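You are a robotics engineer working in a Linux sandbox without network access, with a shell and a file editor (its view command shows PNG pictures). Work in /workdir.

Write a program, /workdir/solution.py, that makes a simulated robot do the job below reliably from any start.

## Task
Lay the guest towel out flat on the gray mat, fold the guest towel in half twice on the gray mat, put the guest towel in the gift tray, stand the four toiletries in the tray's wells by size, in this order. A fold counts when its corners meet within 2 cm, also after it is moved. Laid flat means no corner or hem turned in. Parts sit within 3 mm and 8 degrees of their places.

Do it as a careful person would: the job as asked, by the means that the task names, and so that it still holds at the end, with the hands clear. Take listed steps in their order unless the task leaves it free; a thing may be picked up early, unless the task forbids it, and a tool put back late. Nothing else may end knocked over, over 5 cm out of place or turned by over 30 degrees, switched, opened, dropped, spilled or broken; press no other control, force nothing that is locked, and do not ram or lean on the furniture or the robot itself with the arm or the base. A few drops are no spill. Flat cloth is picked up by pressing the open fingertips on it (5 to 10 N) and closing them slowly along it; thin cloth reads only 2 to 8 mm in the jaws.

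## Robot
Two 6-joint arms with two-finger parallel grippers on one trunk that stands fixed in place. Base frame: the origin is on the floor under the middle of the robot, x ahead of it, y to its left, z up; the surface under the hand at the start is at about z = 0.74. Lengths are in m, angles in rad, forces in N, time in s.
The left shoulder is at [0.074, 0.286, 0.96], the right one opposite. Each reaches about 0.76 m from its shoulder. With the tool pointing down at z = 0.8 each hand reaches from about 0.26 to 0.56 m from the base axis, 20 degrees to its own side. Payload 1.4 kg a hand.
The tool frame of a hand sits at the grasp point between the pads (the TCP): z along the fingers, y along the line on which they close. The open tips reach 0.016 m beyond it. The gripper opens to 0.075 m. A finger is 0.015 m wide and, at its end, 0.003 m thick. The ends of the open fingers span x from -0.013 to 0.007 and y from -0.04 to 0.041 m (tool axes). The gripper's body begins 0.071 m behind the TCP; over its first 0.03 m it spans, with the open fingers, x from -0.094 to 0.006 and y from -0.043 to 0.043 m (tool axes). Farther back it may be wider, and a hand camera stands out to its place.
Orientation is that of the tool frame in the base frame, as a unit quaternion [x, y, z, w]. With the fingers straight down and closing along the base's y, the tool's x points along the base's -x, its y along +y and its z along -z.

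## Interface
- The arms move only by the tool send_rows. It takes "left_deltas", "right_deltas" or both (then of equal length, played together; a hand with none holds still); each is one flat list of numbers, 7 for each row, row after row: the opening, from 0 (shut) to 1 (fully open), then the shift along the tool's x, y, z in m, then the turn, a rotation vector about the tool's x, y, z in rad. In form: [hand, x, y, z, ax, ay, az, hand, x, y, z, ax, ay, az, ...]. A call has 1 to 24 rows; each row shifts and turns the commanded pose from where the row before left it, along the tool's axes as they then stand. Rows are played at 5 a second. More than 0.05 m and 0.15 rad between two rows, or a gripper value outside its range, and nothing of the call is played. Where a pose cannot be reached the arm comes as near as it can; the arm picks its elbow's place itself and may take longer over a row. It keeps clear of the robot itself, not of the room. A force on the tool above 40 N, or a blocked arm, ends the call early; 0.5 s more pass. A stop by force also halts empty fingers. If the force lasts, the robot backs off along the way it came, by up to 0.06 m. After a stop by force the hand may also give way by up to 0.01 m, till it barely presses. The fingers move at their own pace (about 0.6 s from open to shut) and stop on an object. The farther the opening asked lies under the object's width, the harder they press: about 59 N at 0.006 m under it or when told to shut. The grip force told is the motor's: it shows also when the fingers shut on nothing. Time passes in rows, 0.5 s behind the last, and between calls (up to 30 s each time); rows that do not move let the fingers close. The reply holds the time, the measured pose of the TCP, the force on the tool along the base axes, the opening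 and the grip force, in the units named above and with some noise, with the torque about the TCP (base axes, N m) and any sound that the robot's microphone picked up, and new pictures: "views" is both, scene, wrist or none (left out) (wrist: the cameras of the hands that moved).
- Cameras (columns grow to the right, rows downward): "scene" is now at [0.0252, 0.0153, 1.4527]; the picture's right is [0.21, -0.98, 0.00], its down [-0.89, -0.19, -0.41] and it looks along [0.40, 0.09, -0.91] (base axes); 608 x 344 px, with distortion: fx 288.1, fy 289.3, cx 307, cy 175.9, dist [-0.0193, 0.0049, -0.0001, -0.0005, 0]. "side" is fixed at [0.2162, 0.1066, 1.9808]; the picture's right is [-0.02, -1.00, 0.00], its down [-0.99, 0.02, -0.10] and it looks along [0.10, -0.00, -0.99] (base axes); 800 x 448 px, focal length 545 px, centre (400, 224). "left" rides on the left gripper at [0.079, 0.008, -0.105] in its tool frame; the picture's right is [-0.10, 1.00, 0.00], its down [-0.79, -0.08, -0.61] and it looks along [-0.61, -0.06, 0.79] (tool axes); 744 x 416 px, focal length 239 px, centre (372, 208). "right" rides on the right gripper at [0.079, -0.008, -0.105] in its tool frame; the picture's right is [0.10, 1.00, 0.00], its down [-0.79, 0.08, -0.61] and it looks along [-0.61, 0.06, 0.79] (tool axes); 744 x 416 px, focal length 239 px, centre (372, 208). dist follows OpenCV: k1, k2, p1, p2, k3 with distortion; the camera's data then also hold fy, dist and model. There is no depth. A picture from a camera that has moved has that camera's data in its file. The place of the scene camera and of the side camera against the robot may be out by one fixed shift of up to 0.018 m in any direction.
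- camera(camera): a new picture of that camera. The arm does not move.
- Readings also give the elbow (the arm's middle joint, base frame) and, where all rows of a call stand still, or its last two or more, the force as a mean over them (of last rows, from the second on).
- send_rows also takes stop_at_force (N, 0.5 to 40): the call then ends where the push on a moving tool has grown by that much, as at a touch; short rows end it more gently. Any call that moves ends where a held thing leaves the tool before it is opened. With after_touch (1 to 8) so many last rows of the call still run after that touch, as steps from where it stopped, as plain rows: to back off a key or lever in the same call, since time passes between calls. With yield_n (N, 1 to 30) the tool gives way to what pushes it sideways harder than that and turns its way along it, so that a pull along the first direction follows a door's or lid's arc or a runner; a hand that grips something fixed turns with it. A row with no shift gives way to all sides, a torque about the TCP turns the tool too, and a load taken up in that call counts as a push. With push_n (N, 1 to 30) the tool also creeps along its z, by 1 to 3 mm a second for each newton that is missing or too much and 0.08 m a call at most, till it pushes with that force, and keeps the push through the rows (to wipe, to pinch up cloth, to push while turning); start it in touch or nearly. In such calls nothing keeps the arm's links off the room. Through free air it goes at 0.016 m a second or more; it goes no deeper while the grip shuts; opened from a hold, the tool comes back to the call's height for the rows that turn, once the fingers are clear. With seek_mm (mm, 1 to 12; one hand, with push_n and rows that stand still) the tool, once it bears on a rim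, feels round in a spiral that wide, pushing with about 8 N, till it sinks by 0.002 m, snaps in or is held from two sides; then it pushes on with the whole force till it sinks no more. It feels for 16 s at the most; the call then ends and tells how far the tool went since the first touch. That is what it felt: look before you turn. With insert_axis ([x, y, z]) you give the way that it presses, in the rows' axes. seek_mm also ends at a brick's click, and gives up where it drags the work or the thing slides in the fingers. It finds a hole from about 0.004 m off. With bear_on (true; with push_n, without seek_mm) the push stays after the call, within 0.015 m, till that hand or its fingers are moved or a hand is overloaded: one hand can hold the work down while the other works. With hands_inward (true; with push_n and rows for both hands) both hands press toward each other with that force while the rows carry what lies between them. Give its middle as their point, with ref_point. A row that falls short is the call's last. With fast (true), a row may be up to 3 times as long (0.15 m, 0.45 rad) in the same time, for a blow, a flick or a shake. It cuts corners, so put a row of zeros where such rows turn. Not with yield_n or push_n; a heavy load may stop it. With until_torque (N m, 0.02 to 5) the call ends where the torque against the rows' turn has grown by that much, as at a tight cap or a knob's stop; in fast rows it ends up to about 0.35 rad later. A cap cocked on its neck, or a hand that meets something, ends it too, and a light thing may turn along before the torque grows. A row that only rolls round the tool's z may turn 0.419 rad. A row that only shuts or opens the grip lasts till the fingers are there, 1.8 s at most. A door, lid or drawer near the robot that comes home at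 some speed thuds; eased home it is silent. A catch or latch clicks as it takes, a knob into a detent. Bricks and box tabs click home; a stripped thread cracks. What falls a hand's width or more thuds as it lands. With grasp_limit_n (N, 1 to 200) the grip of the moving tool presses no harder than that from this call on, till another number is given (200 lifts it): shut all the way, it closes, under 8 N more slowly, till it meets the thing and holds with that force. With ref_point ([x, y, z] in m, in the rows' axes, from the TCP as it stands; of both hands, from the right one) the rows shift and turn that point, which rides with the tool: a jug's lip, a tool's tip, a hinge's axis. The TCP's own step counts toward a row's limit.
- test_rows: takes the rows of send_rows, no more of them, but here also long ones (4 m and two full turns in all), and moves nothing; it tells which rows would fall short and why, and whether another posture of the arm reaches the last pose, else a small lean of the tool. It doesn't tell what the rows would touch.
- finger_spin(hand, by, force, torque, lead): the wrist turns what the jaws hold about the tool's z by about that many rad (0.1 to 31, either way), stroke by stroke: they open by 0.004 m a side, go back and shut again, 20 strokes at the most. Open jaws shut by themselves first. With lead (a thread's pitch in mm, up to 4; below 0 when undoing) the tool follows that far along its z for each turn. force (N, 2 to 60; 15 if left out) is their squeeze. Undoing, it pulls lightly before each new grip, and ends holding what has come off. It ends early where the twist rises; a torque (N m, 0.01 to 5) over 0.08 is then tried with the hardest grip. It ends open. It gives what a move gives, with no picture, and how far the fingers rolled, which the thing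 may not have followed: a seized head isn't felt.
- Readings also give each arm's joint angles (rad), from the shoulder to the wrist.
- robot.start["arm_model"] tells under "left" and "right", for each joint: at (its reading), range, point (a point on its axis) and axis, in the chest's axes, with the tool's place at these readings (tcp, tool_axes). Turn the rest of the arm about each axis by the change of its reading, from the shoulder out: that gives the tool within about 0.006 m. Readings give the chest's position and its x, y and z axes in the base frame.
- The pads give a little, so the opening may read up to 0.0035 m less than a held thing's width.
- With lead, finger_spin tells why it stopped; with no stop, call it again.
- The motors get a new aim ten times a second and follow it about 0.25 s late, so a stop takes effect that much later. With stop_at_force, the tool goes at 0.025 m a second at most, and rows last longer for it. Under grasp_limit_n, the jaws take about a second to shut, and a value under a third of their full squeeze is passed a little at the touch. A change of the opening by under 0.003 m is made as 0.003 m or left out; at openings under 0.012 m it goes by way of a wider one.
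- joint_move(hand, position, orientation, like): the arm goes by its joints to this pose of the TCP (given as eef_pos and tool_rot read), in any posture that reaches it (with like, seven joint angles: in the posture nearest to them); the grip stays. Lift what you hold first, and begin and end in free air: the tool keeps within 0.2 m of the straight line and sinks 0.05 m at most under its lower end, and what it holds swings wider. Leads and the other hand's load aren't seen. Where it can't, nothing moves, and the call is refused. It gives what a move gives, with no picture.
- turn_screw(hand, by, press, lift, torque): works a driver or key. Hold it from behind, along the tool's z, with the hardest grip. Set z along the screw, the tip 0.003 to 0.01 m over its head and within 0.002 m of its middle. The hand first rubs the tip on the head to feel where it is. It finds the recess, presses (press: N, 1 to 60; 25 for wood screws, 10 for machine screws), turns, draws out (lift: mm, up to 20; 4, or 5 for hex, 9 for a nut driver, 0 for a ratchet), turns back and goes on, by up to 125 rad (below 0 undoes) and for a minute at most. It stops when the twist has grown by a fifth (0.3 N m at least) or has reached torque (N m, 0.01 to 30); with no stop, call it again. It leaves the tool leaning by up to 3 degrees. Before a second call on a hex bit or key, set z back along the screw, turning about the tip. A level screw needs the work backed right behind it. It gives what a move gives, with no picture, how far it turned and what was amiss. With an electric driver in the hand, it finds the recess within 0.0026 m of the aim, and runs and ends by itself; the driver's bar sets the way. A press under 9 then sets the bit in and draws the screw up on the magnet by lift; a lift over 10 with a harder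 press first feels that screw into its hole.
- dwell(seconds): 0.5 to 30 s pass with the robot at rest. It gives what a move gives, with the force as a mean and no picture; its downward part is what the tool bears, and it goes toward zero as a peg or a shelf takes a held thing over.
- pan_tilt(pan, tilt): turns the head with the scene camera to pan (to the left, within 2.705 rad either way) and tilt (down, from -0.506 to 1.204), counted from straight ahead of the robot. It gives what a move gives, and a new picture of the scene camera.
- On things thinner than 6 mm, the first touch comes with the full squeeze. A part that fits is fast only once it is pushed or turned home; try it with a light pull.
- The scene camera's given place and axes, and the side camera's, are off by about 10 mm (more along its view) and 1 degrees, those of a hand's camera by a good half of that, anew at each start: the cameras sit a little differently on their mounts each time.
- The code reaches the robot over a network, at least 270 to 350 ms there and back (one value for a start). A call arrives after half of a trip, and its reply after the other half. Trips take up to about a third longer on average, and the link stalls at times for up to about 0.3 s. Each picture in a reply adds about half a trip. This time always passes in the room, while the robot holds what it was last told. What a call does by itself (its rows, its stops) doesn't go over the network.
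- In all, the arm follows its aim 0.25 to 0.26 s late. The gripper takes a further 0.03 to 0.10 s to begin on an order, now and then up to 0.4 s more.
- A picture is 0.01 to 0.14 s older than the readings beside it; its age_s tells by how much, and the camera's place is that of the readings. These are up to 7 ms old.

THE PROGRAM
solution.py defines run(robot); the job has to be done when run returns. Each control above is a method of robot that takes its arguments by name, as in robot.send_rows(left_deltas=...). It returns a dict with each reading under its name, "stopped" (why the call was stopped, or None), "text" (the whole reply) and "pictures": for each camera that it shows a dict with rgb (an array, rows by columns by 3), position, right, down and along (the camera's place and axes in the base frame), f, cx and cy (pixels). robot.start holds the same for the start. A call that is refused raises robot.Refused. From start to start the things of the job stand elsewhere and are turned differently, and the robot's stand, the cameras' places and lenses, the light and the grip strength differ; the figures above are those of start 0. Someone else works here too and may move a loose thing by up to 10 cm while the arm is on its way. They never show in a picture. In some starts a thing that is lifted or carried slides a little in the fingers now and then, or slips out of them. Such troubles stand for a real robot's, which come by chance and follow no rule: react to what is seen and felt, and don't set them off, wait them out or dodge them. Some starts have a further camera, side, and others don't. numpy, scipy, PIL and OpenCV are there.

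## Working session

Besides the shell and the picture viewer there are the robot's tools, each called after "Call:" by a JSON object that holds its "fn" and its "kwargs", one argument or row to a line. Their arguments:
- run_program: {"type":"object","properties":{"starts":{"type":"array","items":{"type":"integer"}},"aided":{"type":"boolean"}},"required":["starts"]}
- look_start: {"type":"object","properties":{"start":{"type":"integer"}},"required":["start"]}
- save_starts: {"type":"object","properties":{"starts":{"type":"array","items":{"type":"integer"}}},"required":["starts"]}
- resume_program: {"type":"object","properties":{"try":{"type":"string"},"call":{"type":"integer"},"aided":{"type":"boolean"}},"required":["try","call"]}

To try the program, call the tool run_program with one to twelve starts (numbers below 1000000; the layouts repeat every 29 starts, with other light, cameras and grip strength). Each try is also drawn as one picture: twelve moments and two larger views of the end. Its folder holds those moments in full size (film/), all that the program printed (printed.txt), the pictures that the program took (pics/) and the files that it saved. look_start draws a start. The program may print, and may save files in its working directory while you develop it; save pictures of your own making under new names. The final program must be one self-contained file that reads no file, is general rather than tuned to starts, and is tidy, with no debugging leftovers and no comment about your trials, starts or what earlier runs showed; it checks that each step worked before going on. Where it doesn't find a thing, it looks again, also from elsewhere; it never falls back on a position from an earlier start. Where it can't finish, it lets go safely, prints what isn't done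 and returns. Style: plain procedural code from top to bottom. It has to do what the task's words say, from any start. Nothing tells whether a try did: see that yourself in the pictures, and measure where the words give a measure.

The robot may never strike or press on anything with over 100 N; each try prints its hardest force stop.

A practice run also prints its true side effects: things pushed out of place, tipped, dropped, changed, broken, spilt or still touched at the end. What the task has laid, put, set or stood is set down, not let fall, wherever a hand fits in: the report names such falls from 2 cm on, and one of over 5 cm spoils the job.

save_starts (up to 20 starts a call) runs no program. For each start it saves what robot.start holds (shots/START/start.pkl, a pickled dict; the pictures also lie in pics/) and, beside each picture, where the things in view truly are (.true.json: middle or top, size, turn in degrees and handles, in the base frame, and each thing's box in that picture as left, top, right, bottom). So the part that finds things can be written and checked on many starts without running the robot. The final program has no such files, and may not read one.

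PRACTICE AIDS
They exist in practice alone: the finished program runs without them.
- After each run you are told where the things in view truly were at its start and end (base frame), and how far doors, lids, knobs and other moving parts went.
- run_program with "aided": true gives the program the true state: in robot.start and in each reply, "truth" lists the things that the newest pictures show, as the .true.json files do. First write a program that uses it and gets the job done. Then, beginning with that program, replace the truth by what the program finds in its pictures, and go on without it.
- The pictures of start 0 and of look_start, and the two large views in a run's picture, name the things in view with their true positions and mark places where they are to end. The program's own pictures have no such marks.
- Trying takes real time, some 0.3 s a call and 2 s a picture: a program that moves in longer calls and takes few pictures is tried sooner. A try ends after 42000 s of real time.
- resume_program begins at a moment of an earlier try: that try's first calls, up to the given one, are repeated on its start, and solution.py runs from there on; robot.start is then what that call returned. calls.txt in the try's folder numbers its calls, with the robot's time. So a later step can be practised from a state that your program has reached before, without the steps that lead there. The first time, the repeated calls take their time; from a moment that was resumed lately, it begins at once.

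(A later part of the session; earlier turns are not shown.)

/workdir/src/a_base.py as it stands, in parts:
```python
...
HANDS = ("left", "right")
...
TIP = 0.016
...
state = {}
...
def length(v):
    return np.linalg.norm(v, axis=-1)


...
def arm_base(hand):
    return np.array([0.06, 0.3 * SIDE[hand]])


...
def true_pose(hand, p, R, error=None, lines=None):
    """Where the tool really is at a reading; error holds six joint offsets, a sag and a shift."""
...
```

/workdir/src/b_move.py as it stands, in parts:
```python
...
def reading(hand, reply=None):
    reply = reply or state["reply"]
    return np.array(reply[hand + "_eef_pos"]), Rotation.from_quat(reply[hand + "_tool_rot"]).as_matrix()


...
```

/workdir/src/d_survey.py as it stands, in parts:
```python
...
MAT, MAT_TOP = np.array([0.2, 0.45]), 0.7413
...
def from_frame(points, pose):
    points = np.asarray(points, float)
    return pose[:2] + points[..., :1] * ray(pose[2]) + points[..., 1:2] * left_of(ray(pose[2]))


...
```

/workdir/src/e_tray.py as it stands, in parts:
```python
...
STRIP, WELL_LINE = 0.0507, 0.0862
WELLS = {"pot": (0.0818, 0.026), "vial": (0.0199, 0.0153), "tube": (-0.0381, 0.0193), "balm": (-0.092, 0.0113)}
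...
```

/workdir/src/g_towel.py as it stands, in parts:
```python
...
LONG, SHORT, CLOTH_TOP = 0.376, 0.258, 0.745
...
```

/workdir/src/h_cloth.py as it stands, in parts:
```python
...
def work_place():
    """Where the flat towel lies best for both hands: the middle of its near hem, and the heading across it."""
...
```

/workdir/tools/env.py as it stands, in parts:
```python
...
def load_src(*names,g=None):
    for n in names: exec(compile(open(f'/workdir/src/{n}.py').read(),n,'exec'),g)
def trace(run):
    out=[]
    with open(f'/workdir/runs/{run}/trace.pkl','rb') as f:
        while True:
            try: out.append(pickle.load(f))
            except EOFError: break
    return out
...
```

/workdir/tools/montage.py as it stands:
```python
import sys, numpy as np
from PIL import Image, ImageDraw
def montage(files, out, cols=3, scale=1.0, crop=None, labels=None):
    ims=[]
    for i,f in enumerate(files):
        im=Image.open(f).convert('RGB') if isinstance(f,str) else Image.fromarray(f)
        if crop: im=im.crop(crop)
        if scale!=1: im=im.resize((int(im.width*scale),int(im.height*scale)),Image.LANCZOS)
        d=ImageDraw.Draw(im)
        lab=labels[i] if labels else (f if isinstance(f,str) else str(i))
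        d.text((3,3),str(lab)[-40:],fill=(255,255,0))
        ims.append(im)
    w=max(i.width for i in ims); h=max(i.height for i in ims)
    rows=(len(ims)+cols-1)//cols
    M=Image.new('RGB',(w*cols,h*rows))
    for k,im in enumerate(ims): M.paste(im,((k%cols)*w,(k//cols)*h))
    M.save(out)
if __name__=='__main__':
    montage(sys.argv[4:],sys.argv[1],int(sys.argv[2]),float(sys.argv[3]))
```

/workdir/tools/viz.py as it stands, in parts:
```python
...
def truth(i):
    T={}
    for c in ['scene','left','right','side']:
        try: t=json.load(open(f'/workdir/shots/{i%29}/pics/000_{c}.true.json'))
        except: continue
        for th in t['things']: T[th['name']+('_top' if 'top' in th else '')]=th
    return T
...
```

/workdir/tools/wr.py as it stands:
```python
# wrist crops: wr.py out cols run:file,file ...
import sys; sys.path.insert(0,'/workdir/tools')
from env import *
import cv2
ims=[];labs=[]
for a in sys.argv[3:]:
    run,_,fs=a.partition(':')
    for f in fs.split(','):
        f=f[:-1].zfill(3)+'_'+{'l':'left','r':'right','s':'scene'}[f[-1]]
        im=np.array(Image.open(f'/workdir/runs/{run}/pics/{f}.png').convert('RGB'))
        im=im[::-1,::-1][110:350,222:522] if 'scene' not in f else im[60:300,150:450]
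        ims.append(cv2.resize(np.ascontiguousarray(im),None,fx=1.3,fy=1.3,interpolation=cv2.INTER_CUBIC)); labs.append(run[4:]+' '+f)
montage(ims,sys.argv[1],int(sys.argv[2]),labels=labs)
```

View /workdir/tmp/m.png

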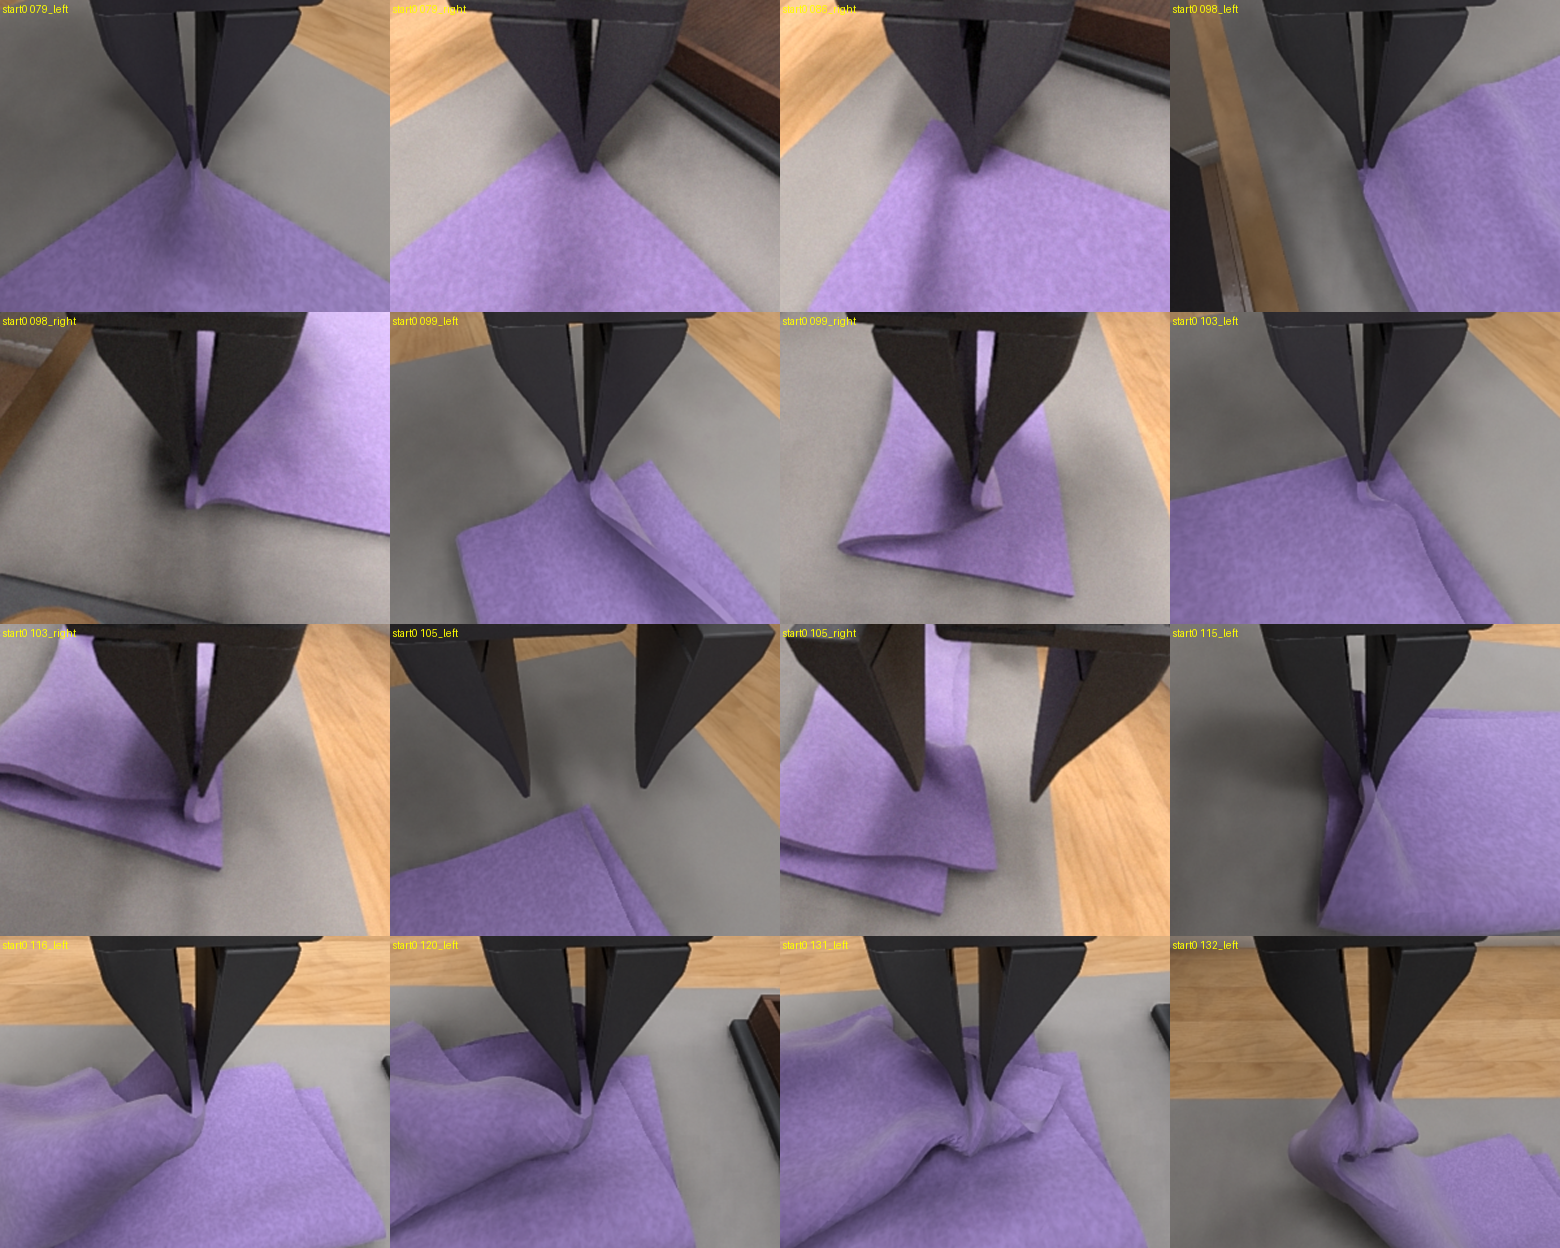

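```bash
cd /workdir; python tools/plan.py tmp/m.png 6 $(for s in 0 151 189 329 31 219 62 257 100 269 117 312; do echo 008_start$s:3; done) 008_start31:5,6 008_start312:5,7 008_start100:5,7 >/dev/null
```

```text
(no output)
```

View /workdir/tmp/m.png

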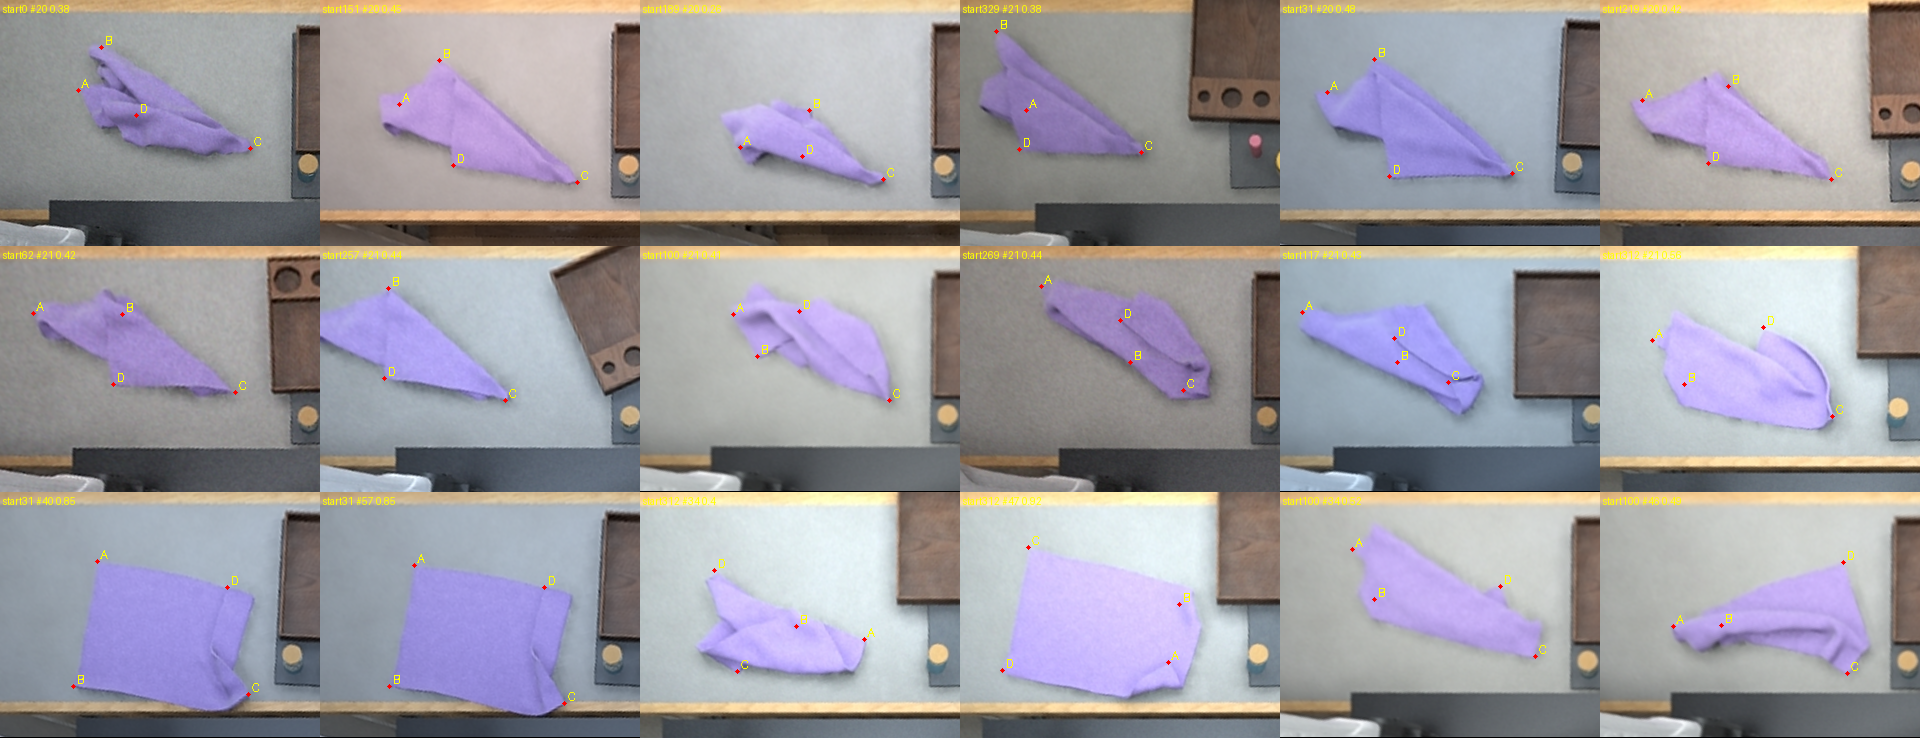

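```bash
cd /workdir; cat > tools/pinches.py <<'E'
import sys; sys.path.insert(0,'/workdir/tools')
from env import *
load_src('a_base','b_move','c_see','d_survey','e_tray','f_hand',g=globals())
rows=[]
for d in sorted(glob.glob(f'/workdir/runs/{sys.argv[1]}_start*')):
    run=d.split('/')[-1]; tr=trace(run); state.update(tr[-1]['st'])
    for i,e in enumerate(tr[:-2]):
        kw=e['kw']
        if 'push_n' in kw:
            for h in HANDS:
                r=kw.get(h+'_deltas')
                if r and r[-7]==0 and len(r)==28:
                    p,R=true_pose(h,*reading(h,tr[i-1]['reply'])); j=tr[i-1]['reply'][h+'_grip_width']
                    rows.append((tr[i+1]['reply'][h+'_grip_width'],run[9:],e['n'],h,j,R[2,1],R[2,0],(p+R[:,2]*TIP)[2]-MAT_TOP,kw['push_n'],bool(e['reply']['stopped']),tr[i+1]['files'][:1]))
for r in sorted(rows,key=lambda r:abs(r[5])): print('w%.4f %s #%d %s j%.3f cant %.2f tilt %.2f z %.4f p%d %s %s'%(r[:3]+(r[3][0],)+r[4:9]+('STOP' if r[9] else '',r[10][0][:3] if r[0]<0.001 and r[10] else '')))
E
python tools/pinches.py 008 | awk '{printf "%s%s", $0, (NR%2?"  |  ":"\n")}'
```

```text
w0.0046 151 #26 r j0.040 cant -0.00 tilt -0.28 z -0.0005 p6    |  w0.0000 31 #26 l j0.040 cant -0.00 tilt 0.00 z 0.0057 p6 STOP 034
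w0.0045 62 #14 l j0.041 cant 0.00 tilt -0.01 z 0.0029 p6    |  w0.0066 0 #49 r j0.041 cant 0.00 tilt 0.01 z 0.0040 p6  
w0.0033 312 #27 l j0.040 cant -0.00 tilt 0.01 z 0.0032 p6    |  w0.0062 269 #26 l j0.040 cant 0.00 tilt -0.10 z 0.0010 p6  
w0.0067 219 #39 l j0.040 cant 0.00 tilt 0.00 z 0.0042 p6    |  w0.0000 31 #46 l j0.040 cant 0.00 tilt 0.01 z 0.0044 p6  059
w0.0000 31 #75 l j0.040 cant 0.00 tilt 0.01 z 0.0029 p6  095  |  w0.0059 257 #27 l j0.039 cant 0.00 tilt 0.00 z 0.0039 p6  
w0.0037 312 #13 l j0.040 cant -0.00 tilt -0.00 z 0.0023 p6    |  w0.0045 31 #26 r j0.040 cant -0.00 tilt -0.45 z 0.0015 p6 STOP 
w0.0000 151 #26 l j0.040 cant -0.00 tilt -0.14 z 0.0039 p6  034  |  w0.0043 151 #13 l j0.040 cant -0.00 tilt -0.00 z 0.0028 p6  
w0.0026 31 #33 l j0.040 cant 0.00 tilt -0.00 z 0.0047 p9    |  w0.0040 100 #13 l j0.040 cant -0.00 tilt -0.00 z 0.0029 p6  
w0.0076 329 #51 l j0.040 cant -0.00 tilt -0.00 z 0.0028 p6    |  w0.0038 117 #27 l j0.040 cant -0.00 tilt 0.01 z 0.0046 p6  
w0.0066 100 #39 l j0.040 cant 0.00 tilt 0.01 z 0.0030 p6    |  w0.0000 151 #57 l j0.040 cant -0.00 tilt 0.00 z 0.0025 p6  073
w0.0038 62 #54 l j0.040 cant 0.00 tilt 0.00 z 0.0026 p6    |  w0.0046 189 #38 l j0.040 cant -0.00 tilt 0.00 z -0.0012 p6  
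w0.0040 257 #78 r j0.040 cant 0.00 tilt -0.63 z 0.0050 p6    |  w0.0040 257 #14 l j0.040 cant -0.00 tilt -0.01 z 0.0031 p6  
w0.0043 219 #26 l j0.040 cant 0.00 tilt 0.00 z 0.0029 p6    |  w0.0040 312 #79 l j0.040 cant -0.00 tilt 0.01 z 0.0016 p6  
w0.0030 151 #32 l j0.040 cant -0.00 tilt -0.13 z 0.0037 p9    |  w0.0029 219 #67 l j0.040 cant -0.00 tilt 0.01 z 0.0017 p6  
w0.0038 0 #61 l j0.040 cant -0.00 tilt -0.00 z 0.0014 p6    |  w0.0035 312 #40 r j0.040 cant 0.00 tilt -0.09 z 0.0012 p6  
w0.0026 151 #45 l j0.040 cant -0.00 tilt 0.00 z 0.0051 p6    |  w0.0073 100 #39 r j0.040 cant 0.00 tilt -0.29 z 0.0022 p6  
w0.0042 312 #53 l j0.041 cant -0.00 tilt -0.00 z 0.0026 p6    |  w0.0043 151 #86 r j0.040 cant -0.00 tilt -0.14 z 0.0019 p6  
w0.0042 189 #13 l j0.041 cant 0.00 tilt 0.00 z 0.0046 p6    |  w0.0041 117 #13 l j0.039 cant -0.00 tilt 0.00 z 0.0031 p6  
w0.0040 329 #14 l j0.040 cant -0.00 tilt -0.00 z 0.0031 p6    |  w0.0059 100 #69 l j0.039 cant -0.00 tilt 0.00 z 0.0040 p6  
w0.0038 117 #65 l j0.040 cant -0.00 tilt -0.00 z 0.0024 p6    |  w0.0041 117 #52 l j0.040 cant 0.00 tilt 0.01 z 0.0020 p6  
w0.0000 31 #52 l j0.040 cant -0.00 tilt 0.01 z 0.0045 p9  067  |  w0.0042 219 #53 l j0.040 cant -0.00 tilt 0.00 z 0.0023 p6  
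w0.0048 312 #66 r j0.040 cant 0.00 tilt -0.14 z -0.0005 p6    |  w0.0036 257 #78 l j0.040 cant -0.00 tilt 0.00 z 0.0032 p6  
w0.0051 189 #52 l j0.040 cant -0.00 tilt -0.00 z -0.0011 p6    |  w0.0036 151 #86 l j0.040 cant 0.00 tilt 0.00 z 0.0025 p6  
w0.0033 151 #73 l j0.040 cant -0.00 tilt 0.01 z 0.0023 p6    |  w0.0036 0 #13 l j0.041 cant -0.00 tilt -0.00 z 0.0044 p6  
w0.0046 312 #79 r j0.040 cant 0.00 tilt 0.00 z 0.0030 p6    |  w0.0070 269 #39 l j0.040 cant -0.00 tilt 0.45 z 0.0065 p6  
w0.0029 100 #26 l j0.040 cant -0.00 tilt 0.00 z 0.0019 p6    |  w0.0026 312 #66 l j0.040 cant -0.00 tilt -0.00 z 0.0010 p6  
w0.0038 31 #82 l j0.039 cant 0.00 tilt 0.00 z 0.0017 p9    |  w0.0038 31 #13 l j0.039 cant -0.00 tilt -0.01 z 0.0032 p6  
w0.0026 312 #40 l j0.040 cant 0.00 tilt 0.01 z 0.0027 p6    |  w0.0080 62 #26 l j0.040 cant -0.00 tilt 0.00 z 0.0006 p6  
w0.0070 0 #49 l j0.040 cant -0.00 tilt -0.00 z 0.0048 p6    |  w0.0038 31 #62 l j0.039 cant -0.00 tilt 0.01 z 0.0047 p6  
w0.0043 0 #25 r j0.040 cant 0.01 tilt -0.09 z -0.0000 p6    |  w0.0045 189 #24 l j0.040 cant 0.01 tilt 0.00 z -0.0018 p6  
w0.0036 219 #13 l j0.040 cant -0.01 tilt -0.00 z 0.0031 p6    |  w0.0050 269 #65 l j0.040 cant -0.01 tilt -0.00 z 0.0011 p6 STOP 
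w0.0042 269 #13 l j0.040 cant -0.01 tilt 0.00 z 0.0019 p6    |  w0.0050 151 #45 r j0.040 cant 0.01 tilt -0.24 z 0.0035 p6  
w0.0032 62 #66 l j0.040 cant -0.01 tilt -0.00 z 0.0030 p6    |  w0.0069 257 #41 l j0.040 cant -0.01 tilt 0.00 z 0.0050 p6  
w0.0036 257 #54 l j0.040 cant -0.01 tilt 0.00 z 0.0034 p6    |  w0.0043 117 #40 l j0.040 cant -0.01 tilt -0.00 z 0.0040 p6  
w0.0046 257 #66 l j0.040 cant -0.01 tilt -0.00 z 0.0026 p6    |  w0.0051 100 #52 l j0.040 cant -0.01 tilt -0.00 z 0.0036 p6  
w0.0056 329 #64 l j0.040 cant -0.01 tilt -0.00 z 0.0025 p6 STOP   |  w0.0000 151 #63 l j0.040 cant -0.01 tilt 0.01 z 0.0023 p9  081
w0.0043 0 #37 l j0.040 cant 0.01 tilt 0.00 z 0.0055 p6    |  w0.0043 269 #52 l j0.040 cant -0.01 tilt -0.00 z 0.0029 p6  
w0.0055 0 #25 l j0.040 cant -0.01 tilt 0.01 z 0.0000 p6    |  w0.0036 0 #37 r j0.041 cant 0.01 tilt 0.01 z 0.0020 p6  
w0.0043 151 #73 r j0.040 cant -0.01 tilt -0.04 z 0.0026 p6    |  w0.0032 62 #40 l j0.040 cant 0.01 tilt -0.53 z 0.0033 p6  
w0.0046 329 #39 l j0.040 cant -0.01 tilt -0.00 z 0.0023 p6    |  w0.0046 329 #27 l j0.040 cant -0.01 tilt -0.00 z 0.0033 p6  
w0.0085 189 #65 l j0.040 cant 0.02 tilt 0.05 z 0.0136 p6    |  w0.0036 151 #57 r j0.040 cant 0.07 tilt 0.01 z 0.0032 p6  
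w0.0036 0 #93 l j0.042 cant -0.08 tilt 0.00 z 0.0032 p6    |  w0.0070 0 #109 l j0.050 cant 0.08 tilt -0.01 z 0.0118 p6 STOP 
w0.0022 0 #78 l j0.035 cant 0.08 tilt 0.23 z 0.0078 p6    |  w0.0034 0 #78 r j0.035 cant -0.08 tilt 0.01 z 0.0024 p6  
w0.0000 100 #59 r j0.040 cant 0.16 tilt -0.62 z 0.0038 p9  078  |  w0.0000 0 #61 r j0.040 cant 0.16 tilt 0.01 z 0.0034 p6  079
w0.0000 100 #52 r j0.040 cant 0.17 tilt -0.57 z 0.0055 p6  069  |  w0.0000 0 #67 r j0.040 cant 0.17 tilt 0.07 z 0.0029 p9  086
```

```bash
cd /workdir; ls runs/008_start31/pics runs/008_start151/pics | grep png | tr '\n' ' ' | sed 's/.png//g' | cut -c1-1500; python tools/wr.py tmp/m.png 5 008_start31:34l,59l,67l,95l 008_start151:34l,73l,81l,73r,57l,57r 2>&1 | tail -1
```

```text
000_left 000_right 000_scene 000_side 001_scene 002_left 002_right 003_left 003_right 004_left 004_right 006_left 006_right 009_scene 010_scene 011_left 018_left 019_scene 023_left 025_scene 026_left 026_right 034_left 034_right 035_left 042_left 043_scene 048_left 048_right 050_scene 051_left 051_right 059_left 059_right 060_scene 063_left 063_right 066_scene 067_left 067_right 073_left 073_right 075_left 081_left 083_left 083_right 085_scene 086_left 086_right 092_left 092_right 093_scene 096_left 096_right 099_scene 100_left 100_right 107_left 107_right 108_scene 111_left 111_right 000_left 000_right 000_scene 000_side 001_scene 002_left 002_right 003_left 003_right 004_left 004_right 006_left 006_right 009_scene 010_scene 011_left 018_left 019_scene 023_left 025_scene 026_left 026_right 034_left 034_right 035_left 043_left 044_scene 048_left 048_right 050_scene 051_left 059_left 060_left 067_left 069_left 072_scene 073_left 079_left 082_scene 085_left 088_scene 089_left 095_left 096_left 103_left 109_left 111_scene 
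FileNotFoundError: [Errno 2] No such file or directory: '/workdir/runs/008_start151/pics/057_left.png'
```

```bash
cd /workdir; python tools/wr.py tmp/m.png 4 008_start31:26l,34l,51l,59l,67l,89l,95l 008_start151:26l,34l,67l,73l,81l 2>&1 | tail -1
```

```text
(no output)
```

View /workdir/tmp/m.png

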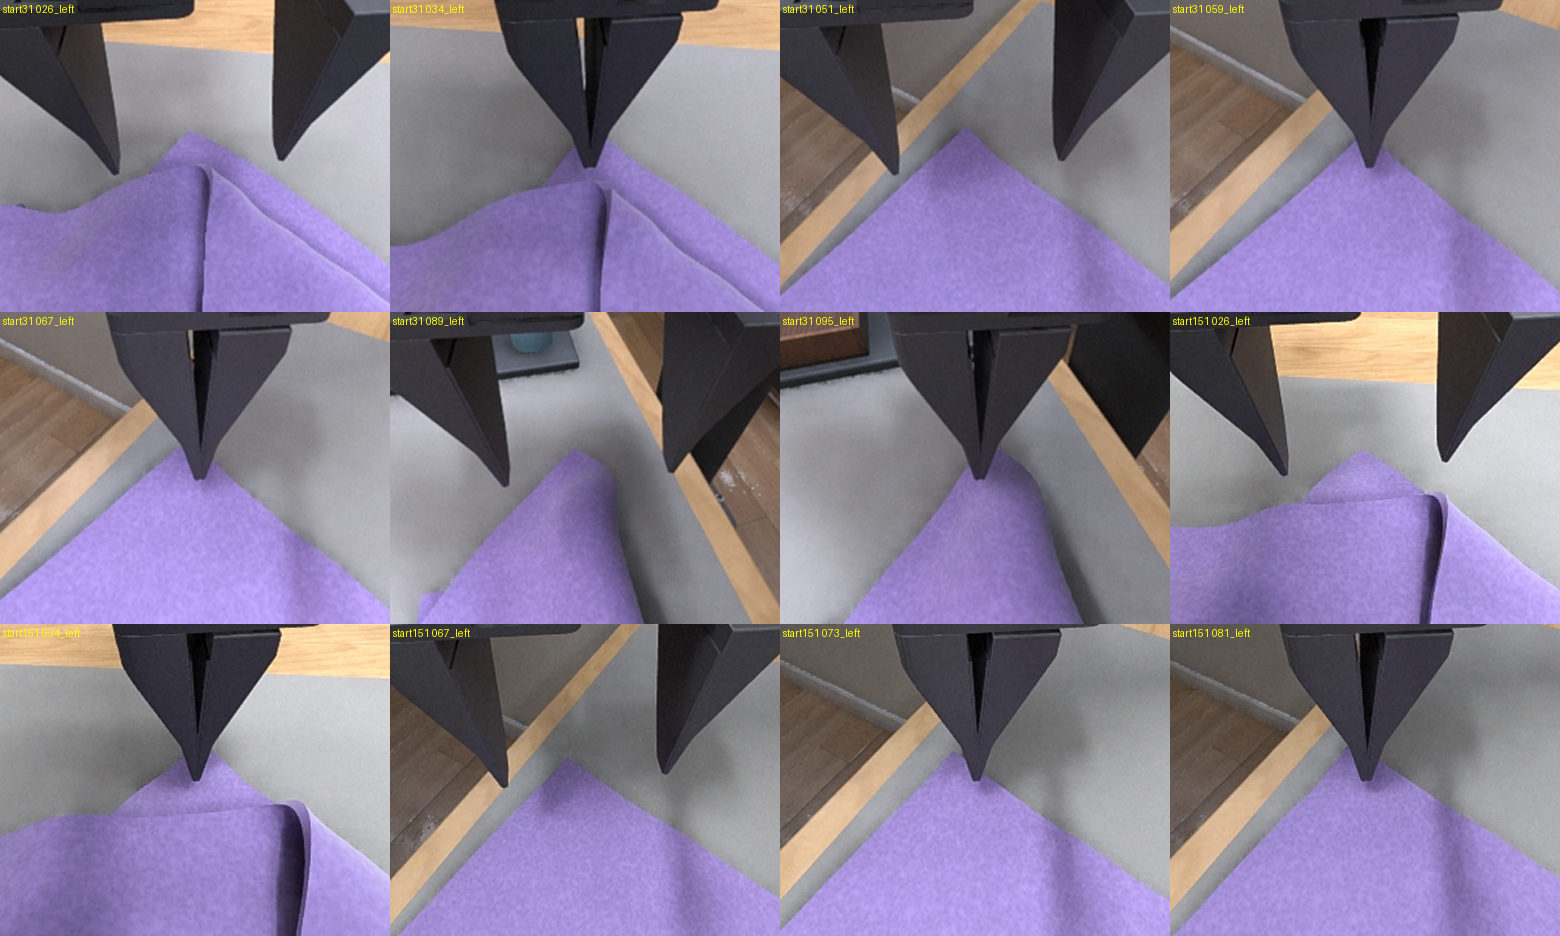

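```bash
cd /workdir
cat tools/viz.py | head -30; cat tools/fake.py | head -150
```

```text
import numpy as np, json, cv2, pickle, glob
from PIL import Image
def loadpic(f):
    d=json.load(open(f[:-4]+'.json')); d={k:(np.array(v) if isinstance(v,list) else v) for k,v in d.items()}
    d['rgb']=np.array(Image.open(f).convert('RGB')); return d
def truth(i):
    T={}
    for c in ['scene','left','right','side']:
        try: t=json.load(open(f'/workdir/shots/{i%29}/pics/000_{c}.true.json'))
        except: continue
        for th in t['things']: T[th['name']+('_top' if 'top' in th else '')]=th
    return T
def proj(pic,P):
    P=np.atleast_2d(P)-pic['position']
    x=P@pic['right'];y=P@pic['down'];z=P@pic['along']
    z=np.where(z<1e-3,np.nan,z)
    x=x/z;y=y/z
    if 'dist' in pic:
        k1,k2,p1,p2,k3=pic['dist'];r=x*x+y*y;g=1+k1*r+k2*r*r+k3*r**3
        x,y=x*g+2*p1*x*y+p2*(r+2*x*x),y*g+p1*(r+2*y*y)+2*p2*x*y
    return np.c_[x*pic['f']+pic['cx'],y*pic.get('fy',pic['f'])+pic['cy']]
def rect(c,size,yaw,z):
    a=np.radians(yaw);u=np.array([np.cos(a),np.sin(a),0]);v=np.array([-np.sin(a),np.cos(a),0])
    c=np.array([c[0],c[1],z]);k=[c+u*size[0]/2*i+v*size[1]/2*j for i,j in[(1,1),(1,-1),(-1,-1),(-1,1),(1,1)]]
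    return np.concatenate([np.linspace(k[i],k[i+1],30) for i in range(4)])
def line(im,uv,col,s=1):
    for a,b in zip(uv[:-1],uv[1:]):
        if np.isfinite(a).all() and np.isfinite(b).all() and abs(a).max()<3000 and abs(b).max()<3000:
            cv2.line(im,tuple(np.round(((a+.5)*s-.5)*16).astype(int)),tuple(np.round(((b+.5)*s-.5)*16).astype(int)),col,1,cv2.LINE_AA,4)
def overlay(pic,T):
# offline smoke test: flat-shaded pictures, perfect arms, towel follows a script
import sys,pickle,numpy as np,os,json,importlib.util,cv2,copy,time
sys.path.insert(0,'/workdir/tools')
import viz
from scipy.spatial.transform import Rotation as Rot
class Fake:
    class Refused(Exception): pass
    def __init__(s,n,mod):
        s.start=pickle.load(open(f'/workdir/shots/{n%29}/start.pkl','rb')); s.m=mod; s.T=viz.truth(n)
        s.start['truth']=list(s.T.values()); s.r=dict(s.start); s.k=0; s.mount={}; s.releases=0; s.held=False
        for h in('left','right'):
            p,R=s.pose(s.start,h); q=s.start['pictures'][h]; s.mount[h]=R.T@(np.array(q['position'])-p),R.T@np.column_stack([q['right'],q['down'],q['along']])
        s.head=dict(s.start['pictures']['scene']); s.mat=np.array(s.T['gray mat_top']['top'][:2])
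    def pose(s,r,h): return np.array(r[h+'_eef_pos']),Rot.from_quat(r[h+'_tool_rot']).as_matrix()
    def towel(s):
        k=s.releases; o=s.mat-[0.371,0.19] if k==0 else s.m.state['place'][:2]-[0.242,0.3 if k==1 else 0.362]
        if k==0: c=np.array([[0.353,0.488],[0.325,0.331],[0.294,0.279],[0.407,0.476]])+o; P=np.array([[0.294,0.279],[0.42,0.3],[0.505,0.407],[0.353,0.488],[0.325,0.331]])+o
        elif k==1: c=np.array([[0.45,0.47],[0.52,0.40],[0.27,0.13],[0.28,0.38]])+o; P=c
        elif k==2: c=np.array([[0.5,0.55],[0.242,0.55],[0.242,0.174],[0.5,0.174]])+o; P=c
        elif k==3: c=np.array([[0.5,0.55],[0.5,0.55],[0.5,0.174],[0.5,0.174]])+o; P=np.array([[0.5,0.55],[0.37,0.55],[0.37,0.174],[0.5,0.174]])+o
        else: c=np.array([[0.5,0.174]]*4)+o; P=np.array([[0.5,0.36],[0.37,0.36],[0.37,0.174],[0.5,0.174]])+o
        return c,P
    def render(s,name,r):
        q=dict(s.head if name=='scene' else s.start['pictures'][name])
        if name!='scene':
            p,R=s.pose(r,name); cp,cR=s.mount[name]; A=R@cR; q.update(position=p+R@cp,right=A[:,0],down=A[:,1],along=A[:,2])
        q={k:(np.array(v) if isinstance(v,list) else v) for k,v in q.items()}
        if q.get('dist') is None: q.pop('dist',None)
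        im=np.zeros_like(q['rgb']); im[:]=(200,155,105)
        def poly(P,col):
            P=np.concatenate([np.linspace(a,b,20) for a,b in zip(P,np.roll(P,-1,0))]); uv=viz.proj(q,P)-0.5; uv=np.clip(uv[np.isfinite(uv).all(1)],-9000,9000)
            if len(uv)>2: cv2.fillPoly(im,[np.round(uv*16).astype(np.int32)],col,cv2.LINE_AA,4)
        poly(viz.rect(s.mat,[0.4,0.9],0,0.7413)[::30],(150,150,150))
        b=s.T['black prep board']; poly(viz.rect(b['centre'],b['size'],b['yaw'],0.75)[::30],(70,70,72))
        b=s.T['gift tray']; poly(viz.rect(b['centre'],b['size'],b['yaw'],0.774)[::30],(105,80,70))
        P=s.towel()[1]; poly(np.c_[P,np.full(len(P),0.745)],(160,135,200))
        if name!='scene':
            for side in(1,-1):
                uv=viz.proj(q,p+s.m.finger_points(r[name+'_grip_width']+0.002,side)@R.T)-0.5; cv2.fillConvexPoly(im,cv2.convexHull(np.round(uv).astype(np.int32)),(35,35,35))
        q['rgb']=im; return q
    def done(s,r,cams):
        r['pictures']={c:s.render(c,r) for c in cams}; t=copy.deepcopy(s.start['truth'])
        for x in t:
            if x['name']=='guest towel': x['own_corners']=np.c_[s.towel()[0],np.full(4,0.743)].tolist(); x['lies_open']=1.0 if s.releases==2 else 0.4
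        r['truth']=t; s.r=r; return r
    def pan_tilt(s,pan,tilt):
        a=np.array([np.cos(pan)*np.cos(tilt),np.sin(pan)*np.cos(tilt),-np.sin(tilt)]); r=np.array([np.sin(pan),-np.cos(pan),0])
        s.head.update(along=a,right=r,down=np.cross(a,r)); return s.done(dict(s.r),['scene'])
    def camera(s,camera): return s.done(dict(s.r),[camera])
    def send_rows(s,**k):
        r=dict(s.r); lim=3 if k.get('fast') else 1; s.k+=1; hs=[h for h in('left','right') if h+'_deltas' in k]; r['stopped']=None; r['text']=''
        for h in hs:
            p,R=s.pose(r,h)
            rows=np.array(k[h+'_deltas']).reshape(-1,7); assert 1<=len(rows)<=24
            bad=9;room=9
            for row in rows:
                assert np.linalg.norm(row[1:4])<=0.05*lim+1e-9 and np.linalg.norm(row[4:])<=0.15*lim+1e-9
                p=p+R@row[1:4];R=R@Rot.from_rotvec(row[4:]).as_matrix()
                bad=min(bad,s.m.reach_margin(h,p,R)); room=min(room,s.m.clearance(p+s.m.hand_points(h,row[0]*0.075)@R.T).min())
            if bad<0 or room<0: print('  call',s.k,h,'margin',round(float(bad),3),'room',round(float(room),3),p.round(3),s.m.joint_angles(h,p,R)[0].round(1))
            if 'push_n' in k: p=p+R[:,2]*(0.7425-p[2]-0.016*R[2,2])/R[2,2]; s.held=True
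            r[h+'_eef_pos']=p.tolist();r[h+'_tool_rot']=Rot.from_matrix(R).as_quat().tolist();r[h+'_grip_width']=max(0.005,row[0]*0.075)
        if s.held and 'push_n' not in k and row[0]>0.1: s.held=False; s.releases+=1
        r['time_s']+=len(rows)*0.2+0.9
        return s.done(r,{'wrist':hs,'scene':['scene'],'both':hs+['scene']}.get(k.get('views'),[]))
for n in map(int,sys.argv[1:]):
    d=f'/workdir/tmp/fake_start{n}'; os.system(f'rm -rf {d}; mkdir -p {d}/pics'); os.chdir(d); t0=time.time()
    sp=importlib.util.spec_from_file_location('sol','/workdir/solution.py');m=importlib.util.module_from_spec(sp);sp.loader.exec_module(m)
    f=Fake(n,m); m.run(f); print(n,'ok sim',round(f.r['time_s']),'calls',f.k,'real',round(time.time()-t0)); sys.stdout.flush(); os.system('grep -E "place|drag |MISS" log.txt | grep -v TOWEL')
```

```bash
cd /workdir; cat > tools/lay.py <<'E'
import sys; sys.path.insert(0,'/workdir/tools')
from env import *
def set_layout(g,n):
    st=g['state']; T=viz.truth(n); st.clear(); st['solids']={}
    st['mat']=np.array([*T['gray mat_top']['top'][:2],0.0])
    t,b=T['gift tray'],T['black prep board']
    st['tray']=np.array([*t['centre'][:2],np.radians(t['yaw'])])
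    st['solids']['tray']=(st['tray'],g['TRAY_HALF'],0,g['RIM'])
    st['solids']['board']=(np.array([*b['centre'][:2],np.radians(b['yaw']+90)]),g['BOARD_HALF'],0,g['BOARD_TOP'])
    for k in ['hand cream pot','bath salts tube','rose oil vial','balm stick']:
        t=T[k]; st['solids'][k]=(np.array([*t['centre'][:2],0]),np.zeros(2),max(t['size'][:2])/2,t['foot_top_z'][1])
    return T
E
cat > tmp/t1.py <<'E'
import sys; sys.path.insert(0,'/workdir/tools')
from lay import *
load_src('a_base','b_move','c_see','d_survey','e_tray','f_hand','g_towel','h_cloth',g=globals())
log=lambda *a:None
import matplotlib; matplotlib.use('Agg'); import matplotlib.pyplot as plt
fig,ax=plt.subplots(5,6,figsize=(19,11))
for n in range(29):
    set_layout(globals(),n); pl=work_place(); a=ax.flat[n]
    def rect(p,h,c): q=from_frame(h*np.array([[1,1],[-1,1],[-1,-1],[1,-1],[1,1]]),p); a.plot(-q[:,1],q[:,0],c,lw=1)
    rect(state['mat'],MAT,'gray')
    for k,(p,h,r,t) in state['solids'].items():
        if r: a.add_patch(plt.Circle((-p[1],p[0]),r))
        else: rect(p,h,'brown' if k=='tray' else 'k')
    w=from_frame([[WELL_LINE,v] for v,r in WELLS.values()],state['tray']); a.plot(-w[:,1],w[:,0],'r.')
    rect(pl+[SHORT/2,0,0],np.array([SHORT,LONG])/2,'m')
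    fr=from_frame([SHORT,-LONG/2],pl); nr=from_frame([0,-LONG/2],pl)
    for r in(0.49,0.61,0.67): a.add_patch(plt.Circle((0.3,0.06),r,fill=False,color='g',lw=0.4)); a.add_patch(plt.Circle((-0.3,0.06),r,fill=False,color='b',lw=0.4))
    a.set_xlim(-0.8,0.35); a.set_ylim(0.05,0.75); a.set_aspect('equal'); a.set_xticks([]); a.set_yticks([])
    a.set_title('%d nr %.2f fr %.2f'%(n,length(nr-arm_base('right')),length(fr-arm_base('right'))),fontsize=9)
plt.tight_layout(); plt.savefig('/workdir/tmp/m.png',dpi=90)
E
python tmp/t1.py 2>&1 | tail -3
```

```text
    import matplotlib; matplotlib.use('Agg'); import matplotlib.pyplot as plt
    ^^^^^^^^^^^^^^^^^
ModuleNotFoundError: No module named 'matplotlib'
```

```bash
cd /workdir; cat > tmp/t1.py <<'E'
import sys; sys.path.insert(0,'/workdir/tools')
from lay import *
load_src('a_base','b_move','c_see','d_survey','e_tray','f_hand','g_towel','h_cloth',g=globals())
log=lambda *a:None
ims=[];labs=[]
S=290
def px(q): q=np.asarray(q); return np.round(np.stack([(0.8-q[...,1])*S,(0.75-q[...,0])*S],-1)).astype(np.int32)
for n in range(29):
    set_layout(globals(),n); pl=work_place(); im=np.full((200,320,3),40,np.uint8)
    def rect(p,h,c): cv2.polylines(im,[px(from_frame(h*np.array([[1,1],[-1,1],[-1,-1],[1,-1]]),p))],True,c,1,cv2.LINE_AA)
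    rect(state['mat'],MAT,(160,160,160))
    for k,(p,h,r,t) in state['solids'].items():
        if r: cv2.circle(im,tuple(map(int,px(p[:2]))),int(r*S),(0,200,255),-1)
        else: rect(p,h,(220,130,60) if k=='tray' else (100,100,100))
    for w in from_frame([[WELL_LINE,v] for v,r in WELLS.values()],state['tray']): cv2.circle(im,tuple(map(int,px(w))),2,(255,0,0),-1)
    rect(pl+[SHORT/2,0,0],np.array([SHORT,LONG])/2,(255,0,255))
    fr=from_frame([SHORT,-LONG/2],pl); nr=from_frame([0,-LONG/2],pl)
    for r in(0.49,0.67):
        for h,c in(('right',(0,160,0)),('left',(70,70,220))): cv2.circle(im,tuple(map(int,px(arm_base(h)))),int(r*S),c,1,cv2.LINE_AA)
    ims.append(im); labs.append('%d nr %.2f fr %.2f'%(n,length(nr-arm_base('right')),length(fr-arm_base('right'))))
montage(ims,'/workdir/tmp/m.png',6,labels=labs)
E
python tmp/t1.py 2>&1 | tail -3
```

```text
(no output)
```

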